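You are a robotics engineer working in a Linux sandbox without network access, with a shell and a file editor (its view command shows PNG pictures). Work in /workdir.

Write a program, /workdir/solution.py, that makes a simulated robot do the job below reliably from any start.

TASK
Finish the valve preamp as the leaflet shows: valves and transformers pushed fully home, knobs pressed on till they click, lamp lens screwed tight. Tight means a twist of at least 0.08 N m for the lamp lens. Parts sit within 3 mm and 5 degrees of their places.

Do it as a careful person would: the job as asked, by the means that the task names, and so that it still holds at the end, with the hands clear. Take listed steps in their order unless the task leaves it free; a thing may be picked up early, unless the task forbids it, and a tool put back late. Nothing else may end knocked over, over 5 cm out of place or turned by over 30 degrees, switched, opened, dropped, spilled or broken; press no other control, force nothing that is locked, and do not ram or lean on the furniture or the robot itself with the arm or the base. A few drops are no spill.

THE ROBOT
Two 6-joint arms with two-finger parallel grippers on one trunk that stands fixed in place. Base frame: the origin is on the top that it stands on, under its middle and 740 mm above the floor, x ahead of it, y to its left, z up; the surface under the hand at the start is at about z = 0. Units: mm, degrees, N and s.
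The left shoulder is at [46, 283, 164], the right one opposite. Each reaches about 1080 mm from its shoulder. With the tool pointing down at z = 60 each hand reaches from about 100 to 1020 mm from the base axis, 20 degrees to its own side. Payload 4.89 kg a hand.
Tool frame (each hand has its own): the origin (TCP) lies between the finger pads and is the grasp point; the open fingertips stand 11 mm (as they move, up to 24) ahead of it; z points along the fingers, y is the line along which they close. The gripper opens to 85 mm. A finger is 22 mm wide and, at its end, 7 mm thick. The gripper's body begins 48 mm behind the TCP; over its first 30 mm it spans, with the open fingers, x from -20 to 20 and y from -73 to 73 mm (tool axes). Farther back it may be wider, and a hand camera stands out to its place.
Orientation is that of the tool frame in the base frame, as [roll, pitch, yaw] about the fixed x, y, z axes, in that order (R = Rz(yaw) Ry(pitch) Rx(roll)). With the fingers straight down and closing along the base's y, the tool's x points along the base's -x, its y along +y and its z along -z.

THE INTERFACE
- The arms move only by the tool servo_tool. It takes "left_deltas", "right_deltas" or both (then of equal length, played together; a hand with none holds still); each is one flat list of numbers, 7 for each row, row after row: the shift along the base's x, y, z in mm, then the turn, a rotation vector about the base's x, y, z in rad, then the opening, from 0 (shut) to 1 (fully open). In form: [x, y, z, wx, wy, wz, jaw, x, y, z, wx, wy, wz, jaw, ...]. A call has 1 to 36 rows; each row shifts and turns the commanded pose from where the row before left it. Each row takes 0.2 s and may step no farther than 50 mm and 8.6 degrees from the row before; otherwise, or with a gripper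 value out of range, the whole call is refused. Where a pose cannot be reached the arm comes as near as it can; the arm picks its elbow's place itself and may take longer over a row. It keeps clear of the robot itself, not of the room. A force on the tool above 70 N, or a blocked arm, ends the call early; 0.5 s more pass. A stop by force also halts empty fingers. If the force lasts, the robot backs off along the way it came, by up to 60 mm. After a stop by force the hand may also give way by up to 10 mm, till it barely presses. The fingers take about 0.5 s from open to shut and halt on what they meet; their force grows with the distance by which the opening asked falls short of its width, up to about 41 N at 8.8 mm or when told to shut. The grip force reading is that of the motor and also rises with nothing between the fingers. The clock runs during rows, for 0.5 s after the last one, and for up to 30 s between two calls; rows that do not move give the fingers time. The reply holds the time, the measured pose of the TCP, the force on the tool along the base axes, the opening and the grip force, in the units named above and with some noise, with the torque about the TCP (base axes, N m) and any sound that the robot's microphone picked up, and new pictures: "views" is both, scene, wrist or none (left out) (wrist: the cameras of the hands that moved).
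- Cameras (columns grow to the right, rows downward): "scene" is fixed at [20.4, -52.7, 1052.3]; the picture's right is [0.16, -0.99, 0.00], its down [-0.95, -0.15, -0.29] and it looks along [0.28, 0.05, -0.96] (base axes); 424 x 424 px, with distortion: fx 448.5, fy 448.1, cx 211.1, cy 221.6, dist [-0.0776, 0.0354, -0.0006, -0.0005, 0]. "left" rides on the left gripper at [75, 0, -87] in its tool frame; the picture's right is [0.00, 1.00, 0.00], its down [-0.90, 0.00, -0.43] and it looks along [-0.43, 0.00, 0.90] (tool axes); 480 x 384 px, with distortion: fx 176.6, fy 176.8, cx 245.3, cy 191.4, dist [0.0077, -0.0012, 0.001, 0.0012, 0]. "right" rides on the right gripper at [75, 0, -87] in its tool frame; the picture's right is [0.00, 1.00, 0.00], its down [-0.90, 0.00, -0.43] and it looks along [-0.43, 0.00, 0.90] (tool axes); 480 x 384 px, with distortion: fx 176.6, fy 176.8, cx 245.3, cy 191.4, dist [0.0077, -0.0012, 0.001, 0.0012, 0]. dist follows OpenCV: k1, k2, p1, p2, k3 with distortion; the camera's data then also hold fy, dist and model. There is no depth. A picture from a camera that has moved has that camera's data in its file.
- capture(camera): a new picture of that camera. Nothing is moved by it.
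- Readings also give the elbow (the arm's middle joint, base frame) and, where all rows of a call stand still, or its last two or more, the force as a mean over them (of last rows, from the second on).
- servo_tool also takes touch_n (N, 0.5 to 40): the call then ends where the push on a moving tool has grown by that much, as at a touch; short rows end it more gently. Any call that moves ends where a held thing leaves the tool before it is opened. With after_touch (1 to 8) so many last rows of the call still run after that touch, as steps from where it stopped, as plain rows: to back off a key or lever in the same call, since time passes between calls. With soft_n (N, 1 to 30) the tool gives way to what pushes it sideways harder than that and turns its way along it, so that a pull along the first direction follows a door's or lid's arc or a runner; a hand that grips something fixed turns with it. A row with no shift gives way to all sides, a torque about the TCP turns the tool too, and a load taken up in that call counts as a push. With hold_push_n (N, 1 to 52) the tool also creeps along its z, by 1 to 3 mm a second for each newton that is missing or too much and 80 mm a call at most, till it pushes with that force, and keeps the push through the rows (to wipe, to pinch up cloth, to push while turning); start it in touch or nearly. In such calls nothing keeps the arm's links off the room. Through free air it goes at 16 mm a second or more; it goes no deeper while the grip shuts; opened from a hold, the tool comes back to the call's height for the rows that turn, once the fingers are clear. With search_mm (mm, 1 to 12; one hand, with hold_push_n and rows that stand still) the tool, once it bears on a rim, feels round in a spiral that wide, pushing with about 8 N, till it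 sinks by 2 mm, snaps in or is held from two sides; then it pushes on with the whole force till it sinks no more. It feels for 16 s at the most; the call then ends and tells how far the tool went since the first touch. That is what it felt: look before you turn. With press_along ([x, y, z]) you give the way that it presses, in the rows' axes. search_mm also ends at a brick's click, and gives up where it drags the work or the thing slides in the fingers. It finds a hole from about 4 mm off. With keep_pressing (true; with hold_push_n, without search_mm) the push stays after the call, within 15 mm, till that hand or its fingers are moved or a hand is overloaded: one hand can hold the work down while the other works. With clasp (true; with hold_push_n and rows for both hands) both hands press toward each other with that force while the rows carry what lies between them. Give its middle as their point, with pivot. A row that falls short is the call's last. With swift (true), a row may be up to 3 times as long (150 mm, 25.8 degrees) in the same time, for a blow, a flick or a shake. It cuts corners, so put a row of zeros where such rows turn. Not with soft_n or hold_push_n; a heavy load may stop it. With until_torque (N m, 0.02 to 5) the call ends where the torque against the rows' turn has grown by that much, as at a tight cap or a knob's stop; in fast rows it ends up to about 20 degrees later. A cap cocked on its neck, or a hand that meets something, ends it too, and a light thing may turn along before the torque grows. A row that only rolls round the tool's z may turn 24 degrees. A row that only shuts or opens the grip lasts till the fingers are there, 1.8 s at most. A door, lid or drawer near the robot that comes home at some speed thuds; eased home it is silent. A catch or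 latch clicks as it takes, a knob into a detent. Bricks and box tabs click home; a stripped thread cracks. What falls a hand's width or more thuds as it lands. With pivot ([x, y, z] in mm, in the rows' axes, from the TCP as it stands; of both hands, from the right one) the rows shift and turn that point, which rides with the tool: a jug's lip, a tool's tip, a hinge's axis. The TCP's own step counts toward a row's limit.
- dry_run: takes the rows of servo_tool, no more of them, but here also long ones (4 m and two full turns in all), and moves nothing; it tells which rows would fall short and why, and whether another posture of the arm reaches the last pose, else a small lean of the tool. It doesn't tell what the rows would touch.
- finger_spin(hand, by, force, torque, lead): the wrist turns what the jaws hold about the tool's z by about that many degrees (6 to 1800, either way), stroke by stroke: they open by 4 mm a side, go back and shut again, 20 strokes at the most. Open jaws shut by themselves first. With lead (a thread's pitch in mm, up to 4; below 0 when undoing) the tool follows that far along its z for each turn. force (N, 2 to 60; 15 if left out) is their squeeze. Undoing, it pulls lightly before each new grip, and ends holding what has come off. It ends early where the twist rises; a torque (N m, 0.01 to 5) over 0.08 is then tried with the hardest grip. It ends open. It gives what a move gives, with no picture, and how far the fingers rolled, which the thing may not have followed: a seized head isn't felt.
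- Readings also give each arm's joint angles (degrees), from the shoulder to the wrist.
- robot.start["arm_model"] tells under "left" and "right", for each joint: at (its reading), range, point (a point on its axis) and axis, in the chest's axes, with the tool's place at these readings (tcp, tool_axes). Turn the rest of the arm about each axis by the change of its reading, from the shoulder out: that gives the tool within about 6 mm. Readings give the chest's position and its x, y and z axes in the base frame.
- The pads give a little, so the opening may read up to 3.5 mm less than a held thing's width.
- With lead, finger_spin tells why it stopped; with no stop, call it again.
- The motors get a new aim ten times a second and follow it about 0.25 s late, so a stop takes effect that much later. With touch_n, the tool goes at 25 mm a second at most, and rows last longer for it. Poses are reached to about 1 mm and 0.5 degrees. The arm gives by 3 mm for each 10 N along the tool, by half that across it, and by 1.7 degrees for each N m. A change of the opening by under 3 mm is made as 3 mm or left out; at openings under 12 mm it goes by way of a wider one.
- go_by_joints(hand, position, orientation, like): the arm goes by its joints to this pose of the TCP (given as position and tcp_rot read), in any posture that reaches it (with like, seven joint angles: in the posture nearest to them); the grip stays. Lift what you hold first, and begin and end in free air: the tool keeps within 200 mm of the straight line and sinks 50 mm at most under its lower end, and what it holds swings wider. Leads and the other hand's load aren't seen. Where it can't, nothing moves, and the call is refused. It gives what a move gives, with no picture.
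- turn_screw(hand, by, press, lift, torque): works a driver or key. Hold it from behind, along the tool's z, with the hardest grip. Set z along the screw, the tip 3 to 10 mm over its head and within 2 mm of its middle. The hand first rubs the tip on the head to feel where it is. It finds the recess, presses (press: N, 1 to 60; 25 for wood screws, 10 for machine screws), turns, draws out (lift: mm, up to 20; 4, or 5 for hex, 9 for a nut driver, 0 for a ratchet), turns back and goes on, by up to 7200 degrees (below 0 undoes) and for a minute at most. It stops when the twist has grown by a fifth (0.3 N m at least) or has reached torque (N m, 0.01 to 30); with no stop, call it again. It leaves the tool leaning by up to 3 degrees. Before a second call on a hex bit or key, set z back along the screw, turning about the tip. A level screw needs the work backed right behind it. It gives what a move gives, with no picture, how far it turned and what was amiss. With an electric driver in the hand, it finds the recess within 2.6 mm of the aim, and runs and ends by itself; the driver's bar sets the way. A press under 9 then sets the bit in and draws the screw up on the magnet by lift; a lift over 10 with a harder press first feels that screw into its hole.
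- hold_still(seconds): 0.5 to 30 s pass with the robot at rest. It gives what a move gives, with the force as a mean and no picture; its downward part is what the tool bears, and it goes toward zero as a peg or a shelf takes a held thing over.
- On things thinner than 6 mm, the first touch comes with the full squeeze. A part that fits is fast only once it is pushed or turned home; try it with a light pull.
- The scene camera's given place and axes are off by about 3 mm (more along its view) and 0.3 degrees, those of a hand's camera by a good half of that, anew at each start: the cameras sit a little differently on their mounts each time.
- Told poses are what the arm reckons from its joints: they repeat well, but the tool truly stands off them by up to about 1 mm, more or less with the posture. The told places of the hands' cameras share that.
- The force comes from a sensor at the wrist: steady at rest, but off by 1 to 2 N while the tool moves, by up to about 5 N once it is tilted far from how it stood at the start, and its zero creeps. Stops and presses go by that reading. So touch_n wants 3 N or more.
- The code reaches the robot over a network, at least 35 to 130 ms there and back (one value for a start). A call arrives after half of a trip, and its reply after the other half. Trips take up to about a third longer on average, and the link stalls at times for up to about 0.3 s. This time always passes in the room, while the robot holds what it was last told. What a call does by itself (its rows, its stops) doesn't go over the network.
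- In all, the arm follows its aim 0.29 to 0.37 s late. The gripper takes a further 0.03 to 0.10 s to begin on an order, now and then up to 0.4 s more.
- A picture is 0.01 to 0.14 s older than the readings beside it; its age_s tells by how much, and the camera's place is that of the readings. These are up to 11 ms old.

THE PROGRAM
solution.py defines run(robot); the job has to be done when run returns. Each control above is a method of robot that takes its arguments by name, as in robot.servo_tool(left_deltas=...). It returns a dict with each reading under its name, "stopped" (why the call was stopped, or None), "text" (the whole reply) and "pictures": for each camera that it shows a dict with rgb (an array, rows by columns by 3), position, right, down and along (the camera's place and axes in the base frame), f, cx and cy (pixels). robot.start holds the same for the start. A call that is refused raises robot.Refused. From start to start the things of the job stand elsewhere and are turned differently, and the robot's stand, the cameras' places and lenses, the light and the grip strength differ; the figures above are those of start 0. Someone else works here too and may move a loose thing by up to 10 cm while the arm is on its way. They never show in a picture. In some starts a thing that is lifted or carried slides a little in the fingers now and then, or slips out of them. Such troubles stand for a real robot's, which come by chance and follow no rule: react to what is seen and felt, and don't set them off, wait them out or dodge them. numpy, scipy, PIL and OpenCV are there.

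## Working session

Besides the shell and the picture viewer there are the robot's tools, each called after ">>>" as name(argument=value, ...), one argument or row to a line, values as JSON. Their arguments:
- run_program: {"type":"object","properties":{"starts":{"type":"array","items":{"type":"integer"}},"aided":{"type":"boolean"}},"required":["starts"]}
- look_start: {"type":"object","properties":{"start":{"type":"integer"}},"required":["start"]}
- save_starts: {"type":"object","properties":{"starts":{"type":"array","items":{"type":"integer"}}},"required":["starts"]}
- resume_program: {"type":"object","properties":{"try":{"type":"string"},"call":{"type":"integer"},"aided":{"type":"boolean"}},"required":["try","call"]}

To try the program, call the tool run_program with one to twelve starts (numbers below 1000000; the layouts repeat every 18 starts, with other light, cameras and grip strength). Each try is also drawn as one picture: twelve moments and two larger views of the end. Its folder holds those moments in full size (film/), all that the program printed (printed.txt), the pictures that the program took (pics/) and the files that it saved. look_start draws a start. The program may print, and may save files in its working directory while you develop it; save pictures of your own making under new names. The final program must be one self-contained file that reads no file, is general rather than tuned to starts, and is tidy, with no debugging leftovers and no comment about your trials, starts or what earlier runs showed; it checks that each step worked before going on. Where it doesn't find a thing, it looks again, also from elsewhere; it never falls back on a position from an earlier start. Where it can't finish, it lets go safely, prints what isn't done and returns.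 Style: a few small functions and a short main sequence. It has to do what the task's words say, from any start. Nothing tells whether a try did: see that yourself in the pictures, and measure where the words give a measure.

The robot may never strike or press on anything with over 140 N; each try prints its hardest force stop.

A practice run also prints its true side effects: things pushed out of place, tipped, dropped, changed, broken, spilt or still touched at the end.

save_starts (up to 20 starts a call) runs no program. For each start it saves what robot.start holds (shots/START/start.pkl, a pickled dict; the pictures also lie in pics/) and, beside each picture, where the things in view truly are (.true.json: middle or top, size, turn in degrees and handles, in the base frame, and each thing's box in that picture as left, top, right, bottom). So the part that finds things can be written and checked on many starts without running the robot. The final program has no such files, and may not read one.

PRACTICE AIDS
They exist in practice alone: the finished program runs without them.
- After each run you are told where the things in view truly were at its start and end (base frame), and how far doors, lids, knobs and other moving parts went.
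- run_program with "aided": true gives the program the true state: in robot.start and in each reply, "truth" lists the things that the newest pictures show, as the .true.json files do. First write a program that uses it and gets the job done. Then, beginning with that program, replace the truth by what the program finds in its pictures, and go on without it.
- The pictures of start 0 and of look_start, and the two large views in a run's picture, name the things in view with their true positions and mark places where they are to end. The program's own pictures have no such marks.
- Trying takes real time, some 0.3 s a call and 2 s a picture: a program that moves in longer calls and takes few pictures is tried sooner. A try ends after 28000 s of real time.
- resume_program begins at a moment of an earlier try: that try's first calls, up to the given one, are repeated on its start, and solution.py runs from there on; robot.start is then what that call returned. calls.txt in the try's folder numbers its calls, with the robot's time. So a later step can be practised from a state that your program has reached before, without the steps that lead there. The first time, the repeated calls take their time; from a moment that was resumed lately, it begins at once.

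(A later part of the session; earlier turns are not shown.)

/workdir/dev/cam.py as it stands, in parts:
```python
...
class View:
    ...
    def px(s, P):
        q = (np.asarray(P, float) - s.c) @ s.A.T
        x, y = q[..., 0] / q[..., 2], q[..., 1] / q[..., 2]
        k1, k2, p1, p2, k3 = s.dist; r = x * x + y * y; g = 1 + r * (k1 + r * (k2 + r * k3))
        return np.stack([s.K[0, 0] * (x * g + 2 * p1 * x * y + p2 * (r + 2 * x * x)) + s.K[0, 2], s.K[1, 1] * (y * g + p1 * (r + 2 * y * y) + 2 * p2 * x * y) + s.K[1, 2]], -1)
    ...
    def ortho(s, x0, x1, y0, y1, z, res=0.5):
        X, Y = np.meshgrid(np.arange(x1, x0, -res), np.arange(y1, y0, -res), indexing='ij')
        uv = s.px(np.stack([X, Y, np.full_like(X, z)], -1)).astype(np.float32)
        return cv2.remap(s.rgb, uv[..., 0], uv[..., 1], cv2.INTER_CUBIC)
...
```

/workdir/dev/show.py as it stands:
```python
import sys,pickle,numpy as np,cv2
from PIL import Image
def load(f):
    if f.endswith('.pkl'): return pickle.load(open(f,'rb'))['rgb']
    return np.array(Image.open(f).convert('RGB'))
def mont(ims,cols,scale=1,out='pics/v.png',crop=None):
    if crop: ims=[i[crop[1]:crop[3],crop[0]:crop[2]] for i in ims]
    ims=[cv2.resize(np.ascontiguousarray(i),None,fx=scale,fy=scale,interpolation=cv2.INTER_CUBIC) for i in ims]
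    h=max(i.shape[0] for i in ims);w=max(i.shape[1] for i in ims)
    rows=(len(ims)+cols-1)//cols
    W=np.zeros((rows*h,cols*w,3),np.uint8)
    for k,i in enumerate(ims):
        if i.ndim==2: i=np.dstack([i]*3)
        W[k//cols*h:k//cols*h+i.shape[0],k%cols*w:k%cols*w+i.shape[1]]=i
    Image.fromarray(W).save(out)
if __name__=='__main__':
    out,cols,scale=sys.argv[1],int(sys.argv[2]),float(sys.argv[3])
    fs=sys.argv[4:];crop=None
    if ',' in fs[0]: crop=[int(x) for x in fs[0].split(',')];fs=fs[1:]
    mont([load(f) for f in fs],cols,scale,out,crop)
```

>>> run_program(
  starts=[6,7,8,9,10,11,12,13,14,15,16,17],
  aided=true,
)

```text
start 6: the program ran to its end; ended at 28 s after 25 calls; force stops 0; side effects: none; picture: runs/008_start6/film.png
truly, at the start (base frame, mm): tall glass valve middle [415.0, -145.0, 62.0], turned -90.0 degrees; short glass valve middle [343.0, -26.0, 16.0], turned 83.0 degrees; short glass valve middle [353.0, -85.0, 48.0], turned -90.0 degrees; transformer module middle [70.0, -104.0, 17.0], turned 134.0 degrees; metal valve middle [86.0, -199.0, 16.0], turned -54.0 degrees; transformer module middle [519.0, -228.0, 17.0], turned -96.0 degrees; control knob middle [202.0, -235.0, 14.0], turned 34.0 degrees; control knob middle [426.0, 33.0, 10.0], turned 158.0 degrees; control knob middle [105.0, -6.0, 10.0], turned 39.0 degrees; lamp lens middle [268.0, -274.0, 10.0], turned 4.0 degrees; leaflet middle [584.0, -550.0, 133.0], turned -90.0 degrees; leaflet middle [581.0, 39.0, 133.0], turned -89.0 degrees; felt block middle [420.0, -415.0, 13.0], turned -90.0 degrees; tweeter middle [420.0, -325.0, 12.0], turned -90.0 degrees; crossover board middle [330.0, -415.0, 14.0], turned -90.0 degrees; speaker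 cabinet middle [291.0, -550.0, 50.0], turned -90.0 degrees
truly, at the end (base frame, mm): tall glass valve middle [415.0, -145.0, 62.0], turned -90.0 degrees; short glass valve middle [343.0, -26.0, 16.0], turned 83.0 degrees; short glass valve middle [353.0, -85.0, 48.0], turned -90.0 degrees; transformer module middle [70.0, -104.0, 17.0], turned 134.0 degrees; metal valve middle [126.0, -298.0, 16.0], turned -131.0 degrees; metal valve middle [86.0, -199.0, 16.0], turned -54.0 degrees; transformer module middle [519.0, -228.0, 17.0], turned -96.0 degrees; control knob middle [202.0, -235.0, 14.0], turned 34.0 degrees; control knob middle [426.0, 33.0, 10.0], turned 158.0 degrees; control knob middle [105.0, -6.0, 10.0], turned 39.0 degrees; lamp lens middle [268.0, -274.0, 10.0], turned 4.0 degrees; port tube middle [245.0, -325.0, 18.0], turned -90.0 degrees; valve rack middle [320.0, -145.0, 10.0], turned -90.0 degrees; woofer middle [330.0, -325.0, 19.0], turned -90.0 degrees; thumb nut middle [200.0, -395.0, 7.0], turned 90.0 degrees; thumb nut middle [235.0, -440.0, 7.0], turned 90.0 degrees

start 7: the program ran to its end; ended at 29 s after 25 calls; force stops 0; side effects: none; picture: runs/008_start7/film.png
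truly, at the start (base frame, mm): tall glass valve middle [465.0, -95.0, 62.0], turned -90.0 degrees; short glass valve middle [461.0, 53.0, 15.0], turned -22.0 degrees; short glass valve middle [520.0, 27.0, 15.0], turned 8.0 degrees; transformer module middle [327.0, 24.0, 17.0], turned -1.0 degrees; metal valve middle [465.0, -35.0, 39.0], turned -90.0 degrees; metal valve middle [403.0, -155.0, 39.0], turned -90.0 degrees; transformer module middle [162.0, -100.0, 17.0], turned 57.0 degrees; control knob middle [269.0, -69.0, 14.0], turned -170.0 degrees; control knob middle [204.0, -186.0, 10.0], turned 64.0 degrees; control knob middle [541.0, -166.0, 10.0], turned 95.0 degrees; lamp lens middle [483.0, 129.0, 10.0], turned 3.0 degrees; leaflet middle [634.0, 90.0, 133.0], turned -90.0 degrees; leaflet middle [634.0, -500.0, 133.0], turned -90.0 degrees; tweeter middle [470.0, -275.0, 12.0], turned -90.0 degrees; felt block middle [470.0, -365.0, 13.0], turned -90.0 degrees; preamp chassis middle [350.0, 205.0, 52.0], turned -90.0 degrees
truly, at the end (base frame, mm): tall glass valve middle [465.0, -95.0, 62.0], turned -90.0 degrees; short glass valve middle [461.0, 53.0, 15.0], turned -22.0 degrees; short glass valve middle [520.0, 27.0, 15.0], turned 8.0 degrees; transformer module middle [327.0, 24.0, 17.0], turned -1.0 degrees; metal valve middle [465.0, -35.0, 39.0], turned -90.0 degrees; metal valve middle [403.0, -155.0, 39.0], turned -90.0 degrees; transformer module middle [162.0, -100.0, 17.0], turned 57.0 degrees; control knob middle [269.0, -69.0, 14.0], turned -170.0 degrees; control knob middle [204.0, -186.0, 10.0], turned 64.0 degrees; control knob middle [541.0, -166.0, 10.0], turned 95.0 degrees; lamp lens middle [483.0, 129.0, 10.0], turned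 3.0 degrees; port tube middle [295.0, -275.0, 18.0], turned -90.0 degrees; thumb nut middle [250.0, -345.0, 7.0], turned 90.0 degrees; woofer middle [380.0, -275.0, 19.0], turned -90.0 degrees; thumb nut middle [285.0, -390.0, 7.0], turned 90.0 degrees; valve rack middle [370.0, -95.0, 10.0], turned -90.0 degrees

start 8: the program ran to its end; ended at 28 s after 25 calls; force stops 0; side effects: none; picture: runs/008_start8/film.png
truly, at the start (base frame, mm): tall glass valve middle [630.0, -187.0, 20.0], turned 176.0 degrees; short glass valve middle [464.0, 24.0, 15.0], turned 179.0 degrees; transformer module middle [358.0, 27.0, 17.0], turned 66.0 degrees; metal valve middle [285.0, -223.0, 15.0], turned 14.0 degrees; transformer module middle [257.0, -67.0, 21.0], turned 89.0 degrees; control knob middle [269.0, -174.0, 14.0], turned -105.0 degrees; lamp lens middle [522.0, -215.0, 10.0], turned -92.0 degrees; leaflet middle [631.0, 111.0, 133.0], turned -90.0 degrees; leaflet middle [634.0, -500.0, 133.0], turned -90.0 degrees; tweeter middle [470.0, -275.0, 12.0], turned -90.0 degrees; felt block middle [470.0, -365.0, 13.0], turned -90.0 degrees; woofer middle [380.0, -275.0, 19.0], turned -90.0 degrees; preamp chassis middle [350.0, 205.0, 52.0], turned -90.0 degrees; crossover board middle [380.0, -365.0, 14.0], turned -90.0 degrees; port tube middle [295.0, -275.0, 18.0], turned -90.0 degrees; speaker cabinet middle [341.0, -500.0, 50.0], turned -90.0 degrees
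truly, at the end (base frame, mm): tall glass valve middle [630.0, -187.0, 20.0], turned 176.0 degrees; short glass valve middle [464.0, 24.0, 15.0], turned 179.0 degrees; short glass valve middle [128.0, -201.0, 16.0], turned -107.0 degrees; transformer module middle [358.0, 27.0, 17.0], turned 66.0 degrees; metal valve middle [128.0, 91.0, 16.0], turned 23.0 degrees; metal valve middle [285.0, -223.0, 15.0], turned 14.0 degrees; transformer module middle [257.0, -67.0, 21.0], turned 89.0 degrees; control knob middle [126.0, -7.0, 10.0], turned -176.0 degrees; control knob middle [178.0, -73.0, 10.0], turned -161.0 degrees; control knob middle [269.0, -174.0, 14.0], turned -105.0 degrees; lamp lens middle [522.0, -215.0, 10.0], turned -92.0 degrees; port tube middle [295.0, -275.0, 18.0], turned -90.0 degrees; thumb nut middle [250.0, -345.0, 7.0], turned 90.0 degrees; woofer middle [380.0, -275.0, 19.0], turned -90.0 degrees; thumb nut middle [285.0, -390.0, 7.0], turned 90.0 degrees; valve rack middle [370.0, -95.0, 10.0], turned -90.0 degrees

start 9: the program ran to its end; ended at 28 s after 25 calls; force stops 0; side effects: none; picture: runs/008_start9/film.png
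truly, at the start (base frame, mm): tall glass valve middle [465.0, 5.0, 62.0], turned -90.0 degrees; short glass valve middle [343.0, -124.0, 15.0], turned -111.0 degrees; short glass valve middle [141.0, -42.0, 15.0], turned -176.0 degrees; transformer module middle [96.0, 72.0, 17.0], turned -175.0 degrees; metal valve middle [497.0, 141.0, 16.0], turned 20.0 degrees; metal valve middle [534.0, -65.0, 15.0], turned -106.0 degrees; transformer module middle [524.0, -115.0, 17.0], turned 178.0 degrees; control knob middle [270.0, -19.0, 14.0], turned 122.0 degrees; control knob middle [210.0, -59.0, 10.0], turned 162.0 degrees; control knob middle [232.0, -168.0, 10.0], turned 153.0 degrees; lamp lens middle [439.0, -113.0, 10.0], turned -21.0 degrees; leaflet middle [634.0, 190.0, 133.0], turned -90.0 degrees; tweeter middle [470.0, -175.0, 12.0], turned -90.0 degrees; felt block middle [470.0, -265.0, 13.0], turned -90.0 degrees; woofer middle [380.0, -175.0, 19.0], turned -90.0 degrees; leaflet middle [634.0, -400.0, 133.0], turned -90.0 degrees
truly, at the end (base frame, mm): tall glass valve middle [465.0, 5.0, 62.0], turned -90.0 degrees; short glass valve middle [343.0, -124.0, 15.0], turned -111.0 degrees; short glass valve middle [141.0, -42.0, 15.0], turned -176.0 degrees; transformer module middle [96.0, 72.0, 17.0], turned -175.0 degrees; metal valve middle [497.0, 141.0, 16.0], turned 20.0 degrees; metal valve middle [534.0, -65.0, 15.0], turned -106.0 degrees; transformer module middle [524.0, -115.0, 17.0], turned 178.0 degrees; control knob middle [270.0, -19.0, 14.0], turned 122.0 degrees; control knob middle [210.0, -59.0, 10.0], turned 162.0 degrees; control knob middle [232.0, -168.0, 10.0], turned 153.0 degrees; lamp lens middle [439.0, -113.0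, 10.0], turned -21.0 degrees; port tube middle [295.0, -175.0, 18.0], turned -90.0 degrees; thumb nut middle [250.0, -245.0, 7.0], turned 90.0 degrees; thumb nut middle [285.0, -290.0, 7.0], turned 90.0 degrees; woofer middle [380.0, -175.0, 19.0], turned -90.0 degrees; crossover board middle [380.0, -265.0, 14.0], turned -90.0 degrees

start 10: the program ran to its end; ended at 29 s after 25 calls; force stops 0; side effects: none; picture: runs/008_start10/film.png
truly, at the start (base frame, mm): tall glass valve middle [585.0, -214.0, 20.0], turned -124.0 degrees; short glass valve middle [283.0, -109.0, 19.0], turned -99.0 degrees; short glass valve middle [169.0, 77.0, 16.0], turned 117.0 degrees; metal valve middle [175.0, -150.0, 15.0], turned 67.0 degrees; metal valve middle [292.0, -228.0, 16.0], turned -102.0 degrees; transformer module middle [369.0, 24.0, 17.0], turned -179.0 degrees; control knob middle [270.0, 12.0, 12.0], turned 35.0 degrees; control knob middle [172.0, -75.0, 10.0], turned -66.0 degrees; control knob middle [231.0, -165.0, 10.0], turned 162.0 degrees; lamp lens middle [198.0, -13.0, 10.0], turned 15.0 degrees; leaflet middle [634.0, -500.0, 133.0], turned -90.0 degrees; leaflet middle [634.0, 90.0, 133.0], turned -90.0 degrees; preamp chassis middle [350.0, 205.0, 52.0], turned -90.0 degrees; felt block middle [470.0, -365.0, 13.0], turned -90.0 degrees; tweeter middle [470.0, -275.0, 12.0], turned -90.0 degrees; woofer middle [380.0, -275.0, 19.0], turned -90.0 degrees
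truly, at the end (base frame, mm): tall glass valve middle [585.0, -214.0, 20.0], turned -124.0 degrees; short glass valve middle [283.0, -109.0, 19.0], turned -99.0 degrees; short glass valve middle [169.0, 77.0, 16.0], turned 117.0 degrees; transformer module middle [85.0, -169.0, 17.0], turned -58.0 degrees; metal valve middle [175.0, -150.0, 15.0], turned 67.0 degrees; metal valve middle [292.0, -228.0, 16.0], turned -102.0 degrees; transformer module middle [369.0, 24.0, 17.0], turned -179.0 degrees; control knob middle [270.0, 12.0, 12.0], turned 35.0 degrees; control knob middle [172.0, -75.0, 10.0], turned -66.0 degrees; control knob middle [231.0, -165.0, 10.0], turned 162.0 degrees; lamp lens middle [198.0, -13.0, 10.0], turned 15.0 degrees; port tube middle [295.0, -275.0, 18.0], turned -90.0 degrees; thumb nut middle [250.0, -345.0, 7.0], turned 90.0 degrees; woofer middle [380.0, -275.0, 19.0], turned -90.0 degrees; thumb nut middle [285.0, -390.0, 7.0], turned 90.0 degrees; valve rack middle [370.0, -95.0, 10.0], turned -90.0 degrees

start 11: the program ran to its end; ended at 30 s after 25 calls; force stops 0; side effects: none; picture: runs/008_start11/film.png
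truly, at the start (base frame, mm): tall glass valve middle [71.0, -140.0, 20.0], turned 151.0 degrees; short glass valve middle [281.0, -31.0, 19.0], turned -107.0 degrees; short glass valve middle [352.0, 25.0, 15.0], turned 70.0 degrees; transformer module middle [403.0, -95.0, 35.0], turned -90.0 degrees; metal valve middle [219.0, -224.0, 16.0], turned -35.0 degrees; metal valve middle [559.0, -150.0, 16.0], turned -152.0 degrees; transformer module middle [407.0, -212.0, 17.0], turned 5.0 degrees; control knob middle [164.0, -128.0, 10.0], turned -165.0 degrees; control knob middle [124.0, -25.0, 10.0], turned -121.0 degrees; control knob middle [263.0, -97.0, 14.0], turned -147.0 degrees; lamp lens middle [481.0, 28.0, 10.0], turned -155.0 degrees; leaflet middle [619.0, 77.0, 133.0], turned -92.0 degrees; leaflet middle [634.0, -500.0, 133.0], turned -90.0 degrees; felt block middle [470.0, -365.0, 13.0], turned -90.0 degrees; tweeter middle [470.0, -275.0, 12.0], turned -90.0 degrees; crossover board middle [380.0, -365.0, 14.0], turned -90.0 degrees
truly, at the end (base frame, mm): tall glass valve middle [71.0, -140.0, 20.0], turned 151.0 degrees; short glass valve middle [281.0, -31.0, 19.0], turned -107.0 degrees; short glass valve middle [352.0, 25.0, 15.0], turned 70.0 degrees; transformer module middle [403.0, -95.0, 35.0], turned -90.0 degrees; metal valve middle [219.0, -224.0, 16.0], turned -35.0 degrees; metal valve middle [559.0, -150.0, 16.0], turned -152.0 degrees; transformer module middle [407.0, -212.0, 17.0], turned 5.0 degrees; control knob middle [164.0, -128.0, 10.0], turned -165.0 degrees; control knob middle [124.0, -25.0, 10.0], turned -121.0 degrees; control knob middle [263.0, -97.0, 14.0], turned -147.0 degrees; lamp lens middle [481.0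, 28.0, 10.0], turned -155.0 degrees; port tube middle [295.0, -275.0, 18.0], turned -90.0 degrees; thumb nut middle [250.0, -345.0, 7.0], turned 90.0 degrees; woofer middle [380.0, -275.0, 19.0], turned -90.0 degrees; thumb nut middle [285.0, -390.0, 7.0], turned 90.0 degrees; valve rack middle [370.0, -95.0, 10.0], turned -90.0 degrees

start 12: the program ran to its end; ended at 28 s after 25 calls; force stops 0; side effects: none; picture: runs/008_start12/film.png
truly, at the start (base frame, mm): tall glass valve middle [592.0, -82.0, 20.0], turned 144.0 degrees; short glass valve middle [139.0, 164.0, 16.0], turned 177.0 degrees; short glass valve middle [403.0, 65.0, 48.0], turned -90.0 degrees; transformer module middle [445.0, -121.0, 18.0], turned -104.0 degrees; metal valve middle [505.0, 116.0, 15.0], turned 45.0 degrees; metal valve middle [109.0, -83.0, 15.0], turned 165.0 degrees; transformer module middle [261.0, -103.0, 20.0], turned -155.0 degrees; control knob middle [45.0, 114.0, 10.0], turned 142.0 degrees; control knob middle [100.0, 2.0, 10.0], turned -48.0 degrees; control knob middle [266.0, 41.0, 14.0], turned -35.0 degrees; lamp lens middle [224.0, 121.0, 10.0], turned 151.0 degrees; leaflet middle [634.0, 190.0, 133.0], turned -90.0 degrees; tweeter middle [470.0, -175.0, 12.0], turned -90.0 degrees; woofer middle [380.0, -175.0, 19.0], turned -90.0 degrees; felt block middle [470.0, -265.0, 13.0], turned -90.0 degrees; valve rack middle [370.0, 5.0, 10.0], turned -90.0 degrees
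truly, at the end (base frame, mm): tall glass valve middle [592.0, -82.0, 20.0], turned 144.0 degrees; short glass valve middle [139.0, 164.0, 16.0], turned 177.0 degrees; short glass valve middle [403.0, 65.0, 48.0], turned -90.0 degrees; transformer module middle [445.0, -121.0, 18.0], turned -104.0 degrees; metal valve middle [505.0, 116.0, 15.0], turned 45.0 degrees; metal valve middle [109.0, -83.0, 15.0], turned 165.0 degrees; transformer module middle [261.0, -103.0, 20.0], turned -155.0 degrees; control knob middle [45.0, 114.0, 10.0], turned 142.0 degrees; control knob middle [100.0, 2.0, 10.0], turned -48.0 degrees; control knob middle [266.0, 41.0, 14.0], turned -35.0 degrees; lamp lens middle [224.0, 121.0, 10.0], turned 151.0 degrees; port tube middle [295.0, -175.0, 18.0], turned -90.0 degrees; thumb nut middle [250.0, -245.0, 7.0], turned 90.0 degrees; thumb nut middle [285.0, -290.0, 7.0], turned 90.0 degrees; woofer middle [380.0, -175.0, 19.0], turned -90.0 degrees; crossover board middle [380.0, -265.0, 14.0], turned -90.0 degrees

start 13: the program ran to its end; ended at 30 s after 25 calls; force stops 0; side effects: none; picture: runs/008_start13/film.png
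truly, at the start (base frame, mm): tall glass valve middle [465.0, -95.0, 62.0], turned -90.0 degrees; short glass valve middle [341.0, -95.0, 48.0], turned -90.0 degrees; short glass valve middle [250.0, -64.0, 19.0], turned 81.0 degrees; transformer module middle [486.0, 24.0, 17.0], turned -180.0 degrees; metal valve middle [433.0, -257.0, 15.0], turned 8.0 degrees; metal valve middle [371.0, -218.0, 15.0], turned -90.0 degrees; transformer module middle [565.0, -214.0, 17.0], turned 98.0 degrees; control knob middle [129.0, 102.0, 10.0], turned 125.0 degrees; control knob middle [94.0, -73.0, 10.0], turned 172.0 degrees; control knob middle [163.0, -243.0, 10.0], turned 92.0 degrees; lamp lens middle [485.0, -212.0, 10.0], turned -53.0 degrees; leaflet middle [634.0, -500.0, 133.0], turned -90.0 degrees; felt block middle [470.0, -365.0, 13.0], turned -90.0 degrees; leaflet middle [632.0, 84.0, 133.0], turned -89.0 degrees; tweeter middle [470.0, -275.0, 12.0], turned -90.0 degrees; preamp chassis middle [350.0, 205.0, 52.0], turned -90.0 degrees
truly, at the end (base frame, mm): tall glass valve middle [465.0, -95.0, 62.0], turned -90.0 degrees; short glass valve middle [341.0, -95.0, 48.0], turned -90.0 degrees; short glass valve middle [250.0, -64.0, 19.0], turned 81.0 degrees; transformer module middle [486.0, 24.0, 17.0], turned -180.0 degrees; metal valve middle [433.0, -257.0, 15.0], turned 8.0 degrees; metal valve middle [371.0, -218.0, 15.0], turned -90.0 degrees; transformer module middle [565.0, -214.0, 17.0], turned 98.0 degrees; control knob middle [129.0, 102.0, 10.0], turned 125.0 degrees; control knob middle [94.0, -73.0, 10.0], turned 172.0 degrees; control knob middle [163.0, -243.0, 10.0], turned 92.0 degrees; lamp lens middle [485.0, -212.0,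 10.0], turned -53.0 degrees; port tube middle [295.0, -275.0, 18.0], turned -90.0 degrees; thumb nut middle [250.0, -345.0, 7.0], turned 90.0 degrees; woofer middle [380.0, -275.0, 19.0], turned -90.0 degrees; thumb nut middle [285.0, -390.0, 7.0], turned 90.0 degrees; valve rack middle [370.0, -95.0, 10.0], turned -90.0 degrees

start 14: the program ran to its end; ended at 30 s after 25 calls; force stops 0; side effects: none; picture: runs/008_start14/film.png
truly, at the start (base frame, mm): tall glass valve middle [465.0, -95.0, 62.0], turned -90.0 degrees; short glass valve middle [161.0, -163.0, 16.0], turned -63.0 degrees; short glass valve middle [283.0, -102.0, 19.0], turned 107.0 degrees; transformer module middle [403.0, -95.0, 35.0], turned -90.0 degrees; metal valve middle [681.0, -195.0, 16.0], turned -60.0 degrees; metal valve middle [148.0, -58.0, 15.0], turned -107.0 degrees; transformer module middle [480.0, 31.0, 17.0], turned -166.0 degrees; control knob middle [368.0, 16.0, 10.0], turned 113.0 degrees; control knob middle [203.0, -226.0, 10.0], turned -119.0 degrees; control knob middle [371.0, -205.0, 10.0], turned -62.0 degrees; lamp lens middle [161.0, 41.0, 10.0], turned -41.0 degrees; leaflet middle [634.0, 90.0, 133.0], turned -90.0 degrees; preamp chassis middle [350.0, 205.0, 52.0], turned -90.0 degrees; leaflet middle [634.0, -500.0, 133.0], turned -90.0 degrees; felt block middle [470.0, -365.0, 13.0], turned -90.0 degrees; tweeter middle [470.0, -275.0, 12.0], turned -90.0 degrees
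truly, at the end (base frame, mm): tall glass valve middle [465.0, -95.0, 62.0], turned -90.0 degrees; short glass valve middle [161.0, -163.0, 16.0], turned -63.0 degrees; short glass valve middle [283.0, -102.0, 19.0], turned 107.0 degrees; transformer module middle [403.0, -95.0, 35.0], turned -90.0 degrees; metal valve middle [681.0, -195.0, 16.0], turned -60.0 degrees; metal valve middle [148.0, -58.0, 15.0], turned -107.0 degrees; transformer module middle [480.0, 31.0, 17.0], turned -166.0 degrees; control knob middle [368.0, 16.0, 10.0], turned 113.0 degrees; control knob middle [203.0, -226.0, 10.0], turned -119.0 degrees; control knob middle [371.0, -205.0, 10.0], turned -62.0 degrees; lamp lens middle [161.0, 41.0, 10.0], turned -41.0 degrees; port tube middle [295.0, -275.0, 18.0], turned -90.0 degrees; thumb nut middle [250.0, -345.0, 7.0], turned 90.0 degrees; woofer middle [380.0, -275.0, 19.0], turned -90.0 degrees; thumb nut middle [285.0, -390.0, 7.0], turned 90.0 degrees; valve rack middle [370.0, -95.0, 10.0], turned -90.0 degrees

start 15: the program ran to its end; ended at 28 s after 25 calls; force stops 0; side effects: none; picture: runs/008_start15/film.png
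truly, at the start (base frame, mm): tall glass valve middle [210.0, -101.0, 20.0], turned -141.0 degrees; short glass valve middle [277.0, 72.0, 15.0], turned 115.0 degrees; short glass valve middle [490.0, 80.0, 16.0], turned 61.0 degrees; transformer module middle [128.0, 140.0, 17.0], turned 16.0 degrees; metal valve middle [285.0, -107.0, 19.0], turned -6.0 degrees; metal valve middle [599.0, -119.0, 16.0], turned 95.0 degrees; transformer module middle [509.0, -171.0, 17.0], turned 77.0 degrees; control knob middle [123.0, 68.0, 10.0], turned -156.0 degrees; control knob middle [164.0, 0.0, 10.0], turned -79.0 degrees; control knob middle [115.0, -143.0, 10.0], turned 150.0 degrees; lamp lens middle [298.0, -178.0, 10.0], turned 73.0 degrees; leaflet middle [634.0, 140.0, 133.0], turned -90.0 degrees; leaflet middle [634.0, -450.0, 133.0], turned -90.0 degrees; felt block middle [470.0, -315.0, 13.0], turned -90.0 degrees; tweeter middle [470.0, -225.0, 12.0], turned -90.0 degrees; crossover board middle [380.0, -315.0, 14.0], turned -90.0 degrees
truly, at the end (base frame, mm): tall glass valve middle [210.0, -101.0, 20.0], turned -141.0 degrees; short glass valve middle [277.0, 72.0, 15.0], turned 115.0 degrees; short glass valve middle [490.0, 80.0, 16.0], turned 61.0 degrees; transformer module middle [128.0, 140.0, 17.0], turned 16.0 degrees; metal valve middle [285.0, -107.0, 19.0], turned -6.0 degrees; metal valve middle [599.0, -119.0, 16.0], turned 95.0 degrees; transformer module middle [509.0, -171.0, 17.0], turned 77.0 degrees; control knob middle [123.0, 68.0, 10.0], turned -156.0 degrees; control knob middle [164.0, 0.0, 10.0], turned -79.0 degrees; control knob middle [115.0, -143.0, 10.0], turned 150.0 degrees; lamp lens middle [298.0, -178.0,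 10.0], turned 73.0 degrees; port tube middle [295.0, -225.0, 18.0], turned -90.0 degrees; thumb nut middle [250.0, -295.0, 7.0], turned 90.0 degrees; thumb nut middle [285.0, -340.0, 7.0], turned 90.0 degrees; woofer middle [380.0, -225.0, 19.0], turned -90.0 degrees; crossover board middle [380.0, -315.0, 14.0], turned -90.0 degrees

start 16: the program ran to its end; ended at 28 s after 25 calls; force stops 0; side effects: none; picture: runs/008_start16/film.png
truly, at the start (base frame, mm): tall glass valve middle [554.0, -160.0, 20.0], turned -57.0 degrees; short glass valve middle [284.0, 45.0, 19.0], turned 90.0 degrees; short glass valve middle [194.0, 117.0, 15.0], turned 99.0 degrees; transformer module middle [497.0, 107.0, 17.0], turned 160.0 degrees; metal valve middle [116.0, -95.0, 15.0], turned 114.0 degrees; metal valve middle [433.0, -200.0, 15.0], turned 131.0 degrees; transformer module middle [98.0, 85.0, 17.0], turned -3.0 degrees; control knob middle [377.0, 63.0, 10.0], turned 36.0 degrees; control knob middle [252.0, -31.0, 14.0], turned -173.0 degrees; control knob middle [244.0, -249.0, 10.0], turned -32.0 degrees; lamp lens middle [186.0, -88.0, 10.0], turned -173.0 degrees; tweeter middle [471.0, -226.0, 12.0], turned -87.0 degrees; leaflet middle [634.0, 140.0, 133.0], turned -90.0 degrees; woofer middle [380.0, -225.0, 19.0], turned -90.0 degrees; valve rack middle [370.0, -45.0, 10.0], turned -90.0 degrees; felt block middle [470.0, -315.0, 13.0], turned -90.0 degrees
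truly, at the end (base frame, mm): tall glass valve middle [554.0, -160.0, 20.0], turned -57.0 degrees; short glass valve middle [284.0, 45.0, 19.0], turned 90.0 degrees; short glass valve middle [194.0, 117.0, 15.0], turned 99.0 degrees; transformer module middle [497.0, 107.0, 17.0], turned 160.0 degrees; metal valve middle [116.0, -95.0, 15.0], turned 114.0 degrees; metal valve middle [433.0, -200.0, 15.0], turned 131.0 degrees; transformer module middle [98.0, 85.0, 17.0], turned -3.0 degrees; control knob middle [377.0, 63.0, 10.0], turned 36.0 degrees; control knob middle [252.0, -31.0, 14.0], turned -173.0 degrees; control knob middle [244.0, -249.0, 10.0], turned -32.0 degrees; lamp lens middle [186.0, -88.0, 10.0], turned -173.0 degrees; port tube middle [295.0, -225.0, 18.0], turned -90.0 degrees; thumb nut middle [250.0, -295.0, 7.0], turned 90.0 degrees; thumb nut middle [285.0, -340.0, 7.0], turned 90.0 degrees; woofer middle [380.0, -225.0, 19.0], turned -90.0 degrees; crossover board middle [380.0, -315.0, 14.0], turned -90.0 degrees

start 17: the program ran to its end; ended at 27 s after 25 calls; force stops 0; side effects: none; picture: runs/008_start17/film.png
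truly, at the start (base frame, mm): tall glass valve middle [465.0, 5.0, 62.0], turned -90.0 degrees; short glass valve middle [94.0, 121.0, 15.0], turned 84.0 degrees; short glass valve middle [388.0, 124.0, 16.0], turned 93.0 degrees; transformer module middle [123.0, -85.0, 17.0], turned 40.0 degrees; metal valve middle [608.0, -62.0, 16.0], turned 29.0 degrees; metal valve middle [109.0, 56.0, 16.0], turned -173.0 degrees; transformer module middle [262.0, 40.0, 22.0], turned 174.0 degrees; control knob middle [527.0, -89.0, 10.0], turned 152.0 degrees; control knob middle [208.0, 14.0, 10.0], turned 164.0 degrees; control knob middle [485.0, 118.0, 10.0], turned 90.0 degrees; lamp lens middle [194.0, 170.0, 10.0], turned -173.0 degrees; preamp chassis middle [350.0, 305.0, 52.0], turned -90.0 degrees; leaflet middle [623.0, 204.0, 133.0], turned -90.0 degrees; tweeter middle [470.0, -175.0, 12.0], turned -90.0 degrees; valve rack middle [370.0, 5.0, 10.0], turned -90.0 degrees; woofer middle [380.0, -175.0, 19.0], turned -90.0 degrees
truly, at the end (base frame, mm): tall glass valve middle [465.0, 5.0, 62.0], turned -90.0 degrees; short glass valve middle [94.0, 121.0, 15.0], turned 84.0 degrees; short glass valve middle [388.0, 124.0, 16.0], turned 93.0 degrees; transformer module middle [123.0, -85.0, 17.0], turned 40.0 degrees; metal valve middle [608.0, -62.0, 16.0], turned 29.0 degrees; metal valve middle [109.0, 56.0, 16.0], turned -173.0 degrees; transformer module middle [262.0, 40.0, 22.0], turned 174.0 degrees; control knob middle [527.0, -89.0, 10.0], turned 152.0 degrees; control knob middle [208.0, 14.0, 10.0], turned 164.0 degrees; control knob middle [485.0, 118.0, 10.0], turned 90.0 degrees; lamp lens middle [194.0, 170.0, 10.0], turned -173.0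 degrees; port tube middle [295.0, -175.0, 18.0], turned -90.0 degrees; thumb nut middle [250.0, -245.0, 7.0], turned 90.0 degrees; thumb nut middle [285.0, -290.0, 7.0], turned 90.0 degrees; woofer middle [380.0, -175.0, 19.0], turned -90.0 degrees; crossover board middle [380.0, -265.0, 14.0], turned -90.0 degrees
```

```bash
cd /workdir; cat runs/00[78]_start*/printed.txt | head; mkdir -p data; for d in runs/007_start* runs/008_start*; do n=${d##*start}; cp $d/survey.pkl data/survey$n.pkl; done; cat > dev/mosaic.py <<'E'
import sys; sys.path.insert(0,'dev')
from cam import *
from show import *
def mosaic(n,z=16,res=1.0):
    D=pickle.load(open(f'data/survey{n}.pkl','rb'))
    X,Y=np.meshgrid(np.arange(730,-30,-res),np.arange(300,-320,-res),indexing='ij')
    best=np.full(X.shape,1e9);out=np.zeros(X.shape+(3,),np.uint8)
    for p in D['pics']:
        v=View(p); im=v.ortho(-30,730,-320,300,z,res); uv=v.px(np.stack([X,Y,np.full_like(X,z)],-1))
        d=np.hypot(X-v.c[0],Y-v.c[1]); d[(uv[...,1]>215)|(uv[...,1]<1)]=1e9
        m=d<best; out[m]=im[m]; best[m]=d[m]
    return out
if __name__=='__main__':
    for k in range(3): mont([mosaic(n) for n in range(6*k,6*k+6)],3,1,f'pics/m{k}.png')
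    D=pickle.load(open('data/survey0.pkl','rb'))
    for t in D['truth']:
        if 'valve' not in t['name'] or 'rack' in t['name']: print(t['name'],t['centre'],t['size'])
E
python3 dev/mosaic.py | grep -v -e knob -e transf
```

```text
lamp lens [175.0, 74.0, 10.0] [22.0, 22.0, 20.0]
tweeter [470.0, -275.0, 12.0] [42.0, 42.0, 24.0]
woofer [380.0, -275.0, 19.0] [58.0, 58.0, 38.0]
felt block [470.0, -365.0, 13.0] [56.0, 66.0, 26.0]
valve rack [370.0, -95.0, 10.0] [190.0, 250.0, 20.0]
leaflet [634.0, 90.0, 133.0] [420.0, 193.0, 265.0]
preamp chassis [350.0, 205.0, 52.0] [314.0, 184.0, 104.0]Traceback (most recent call last):
  File "/workdir/dev/mosaic.py", line 17, in <module>
    if 'valve' not in t['name'] or 'rack' in t['name']: print(t['name'],t['centre'],t['size'])
                                                                                    ~^^^^^^^^
KeyError: 'size'
```

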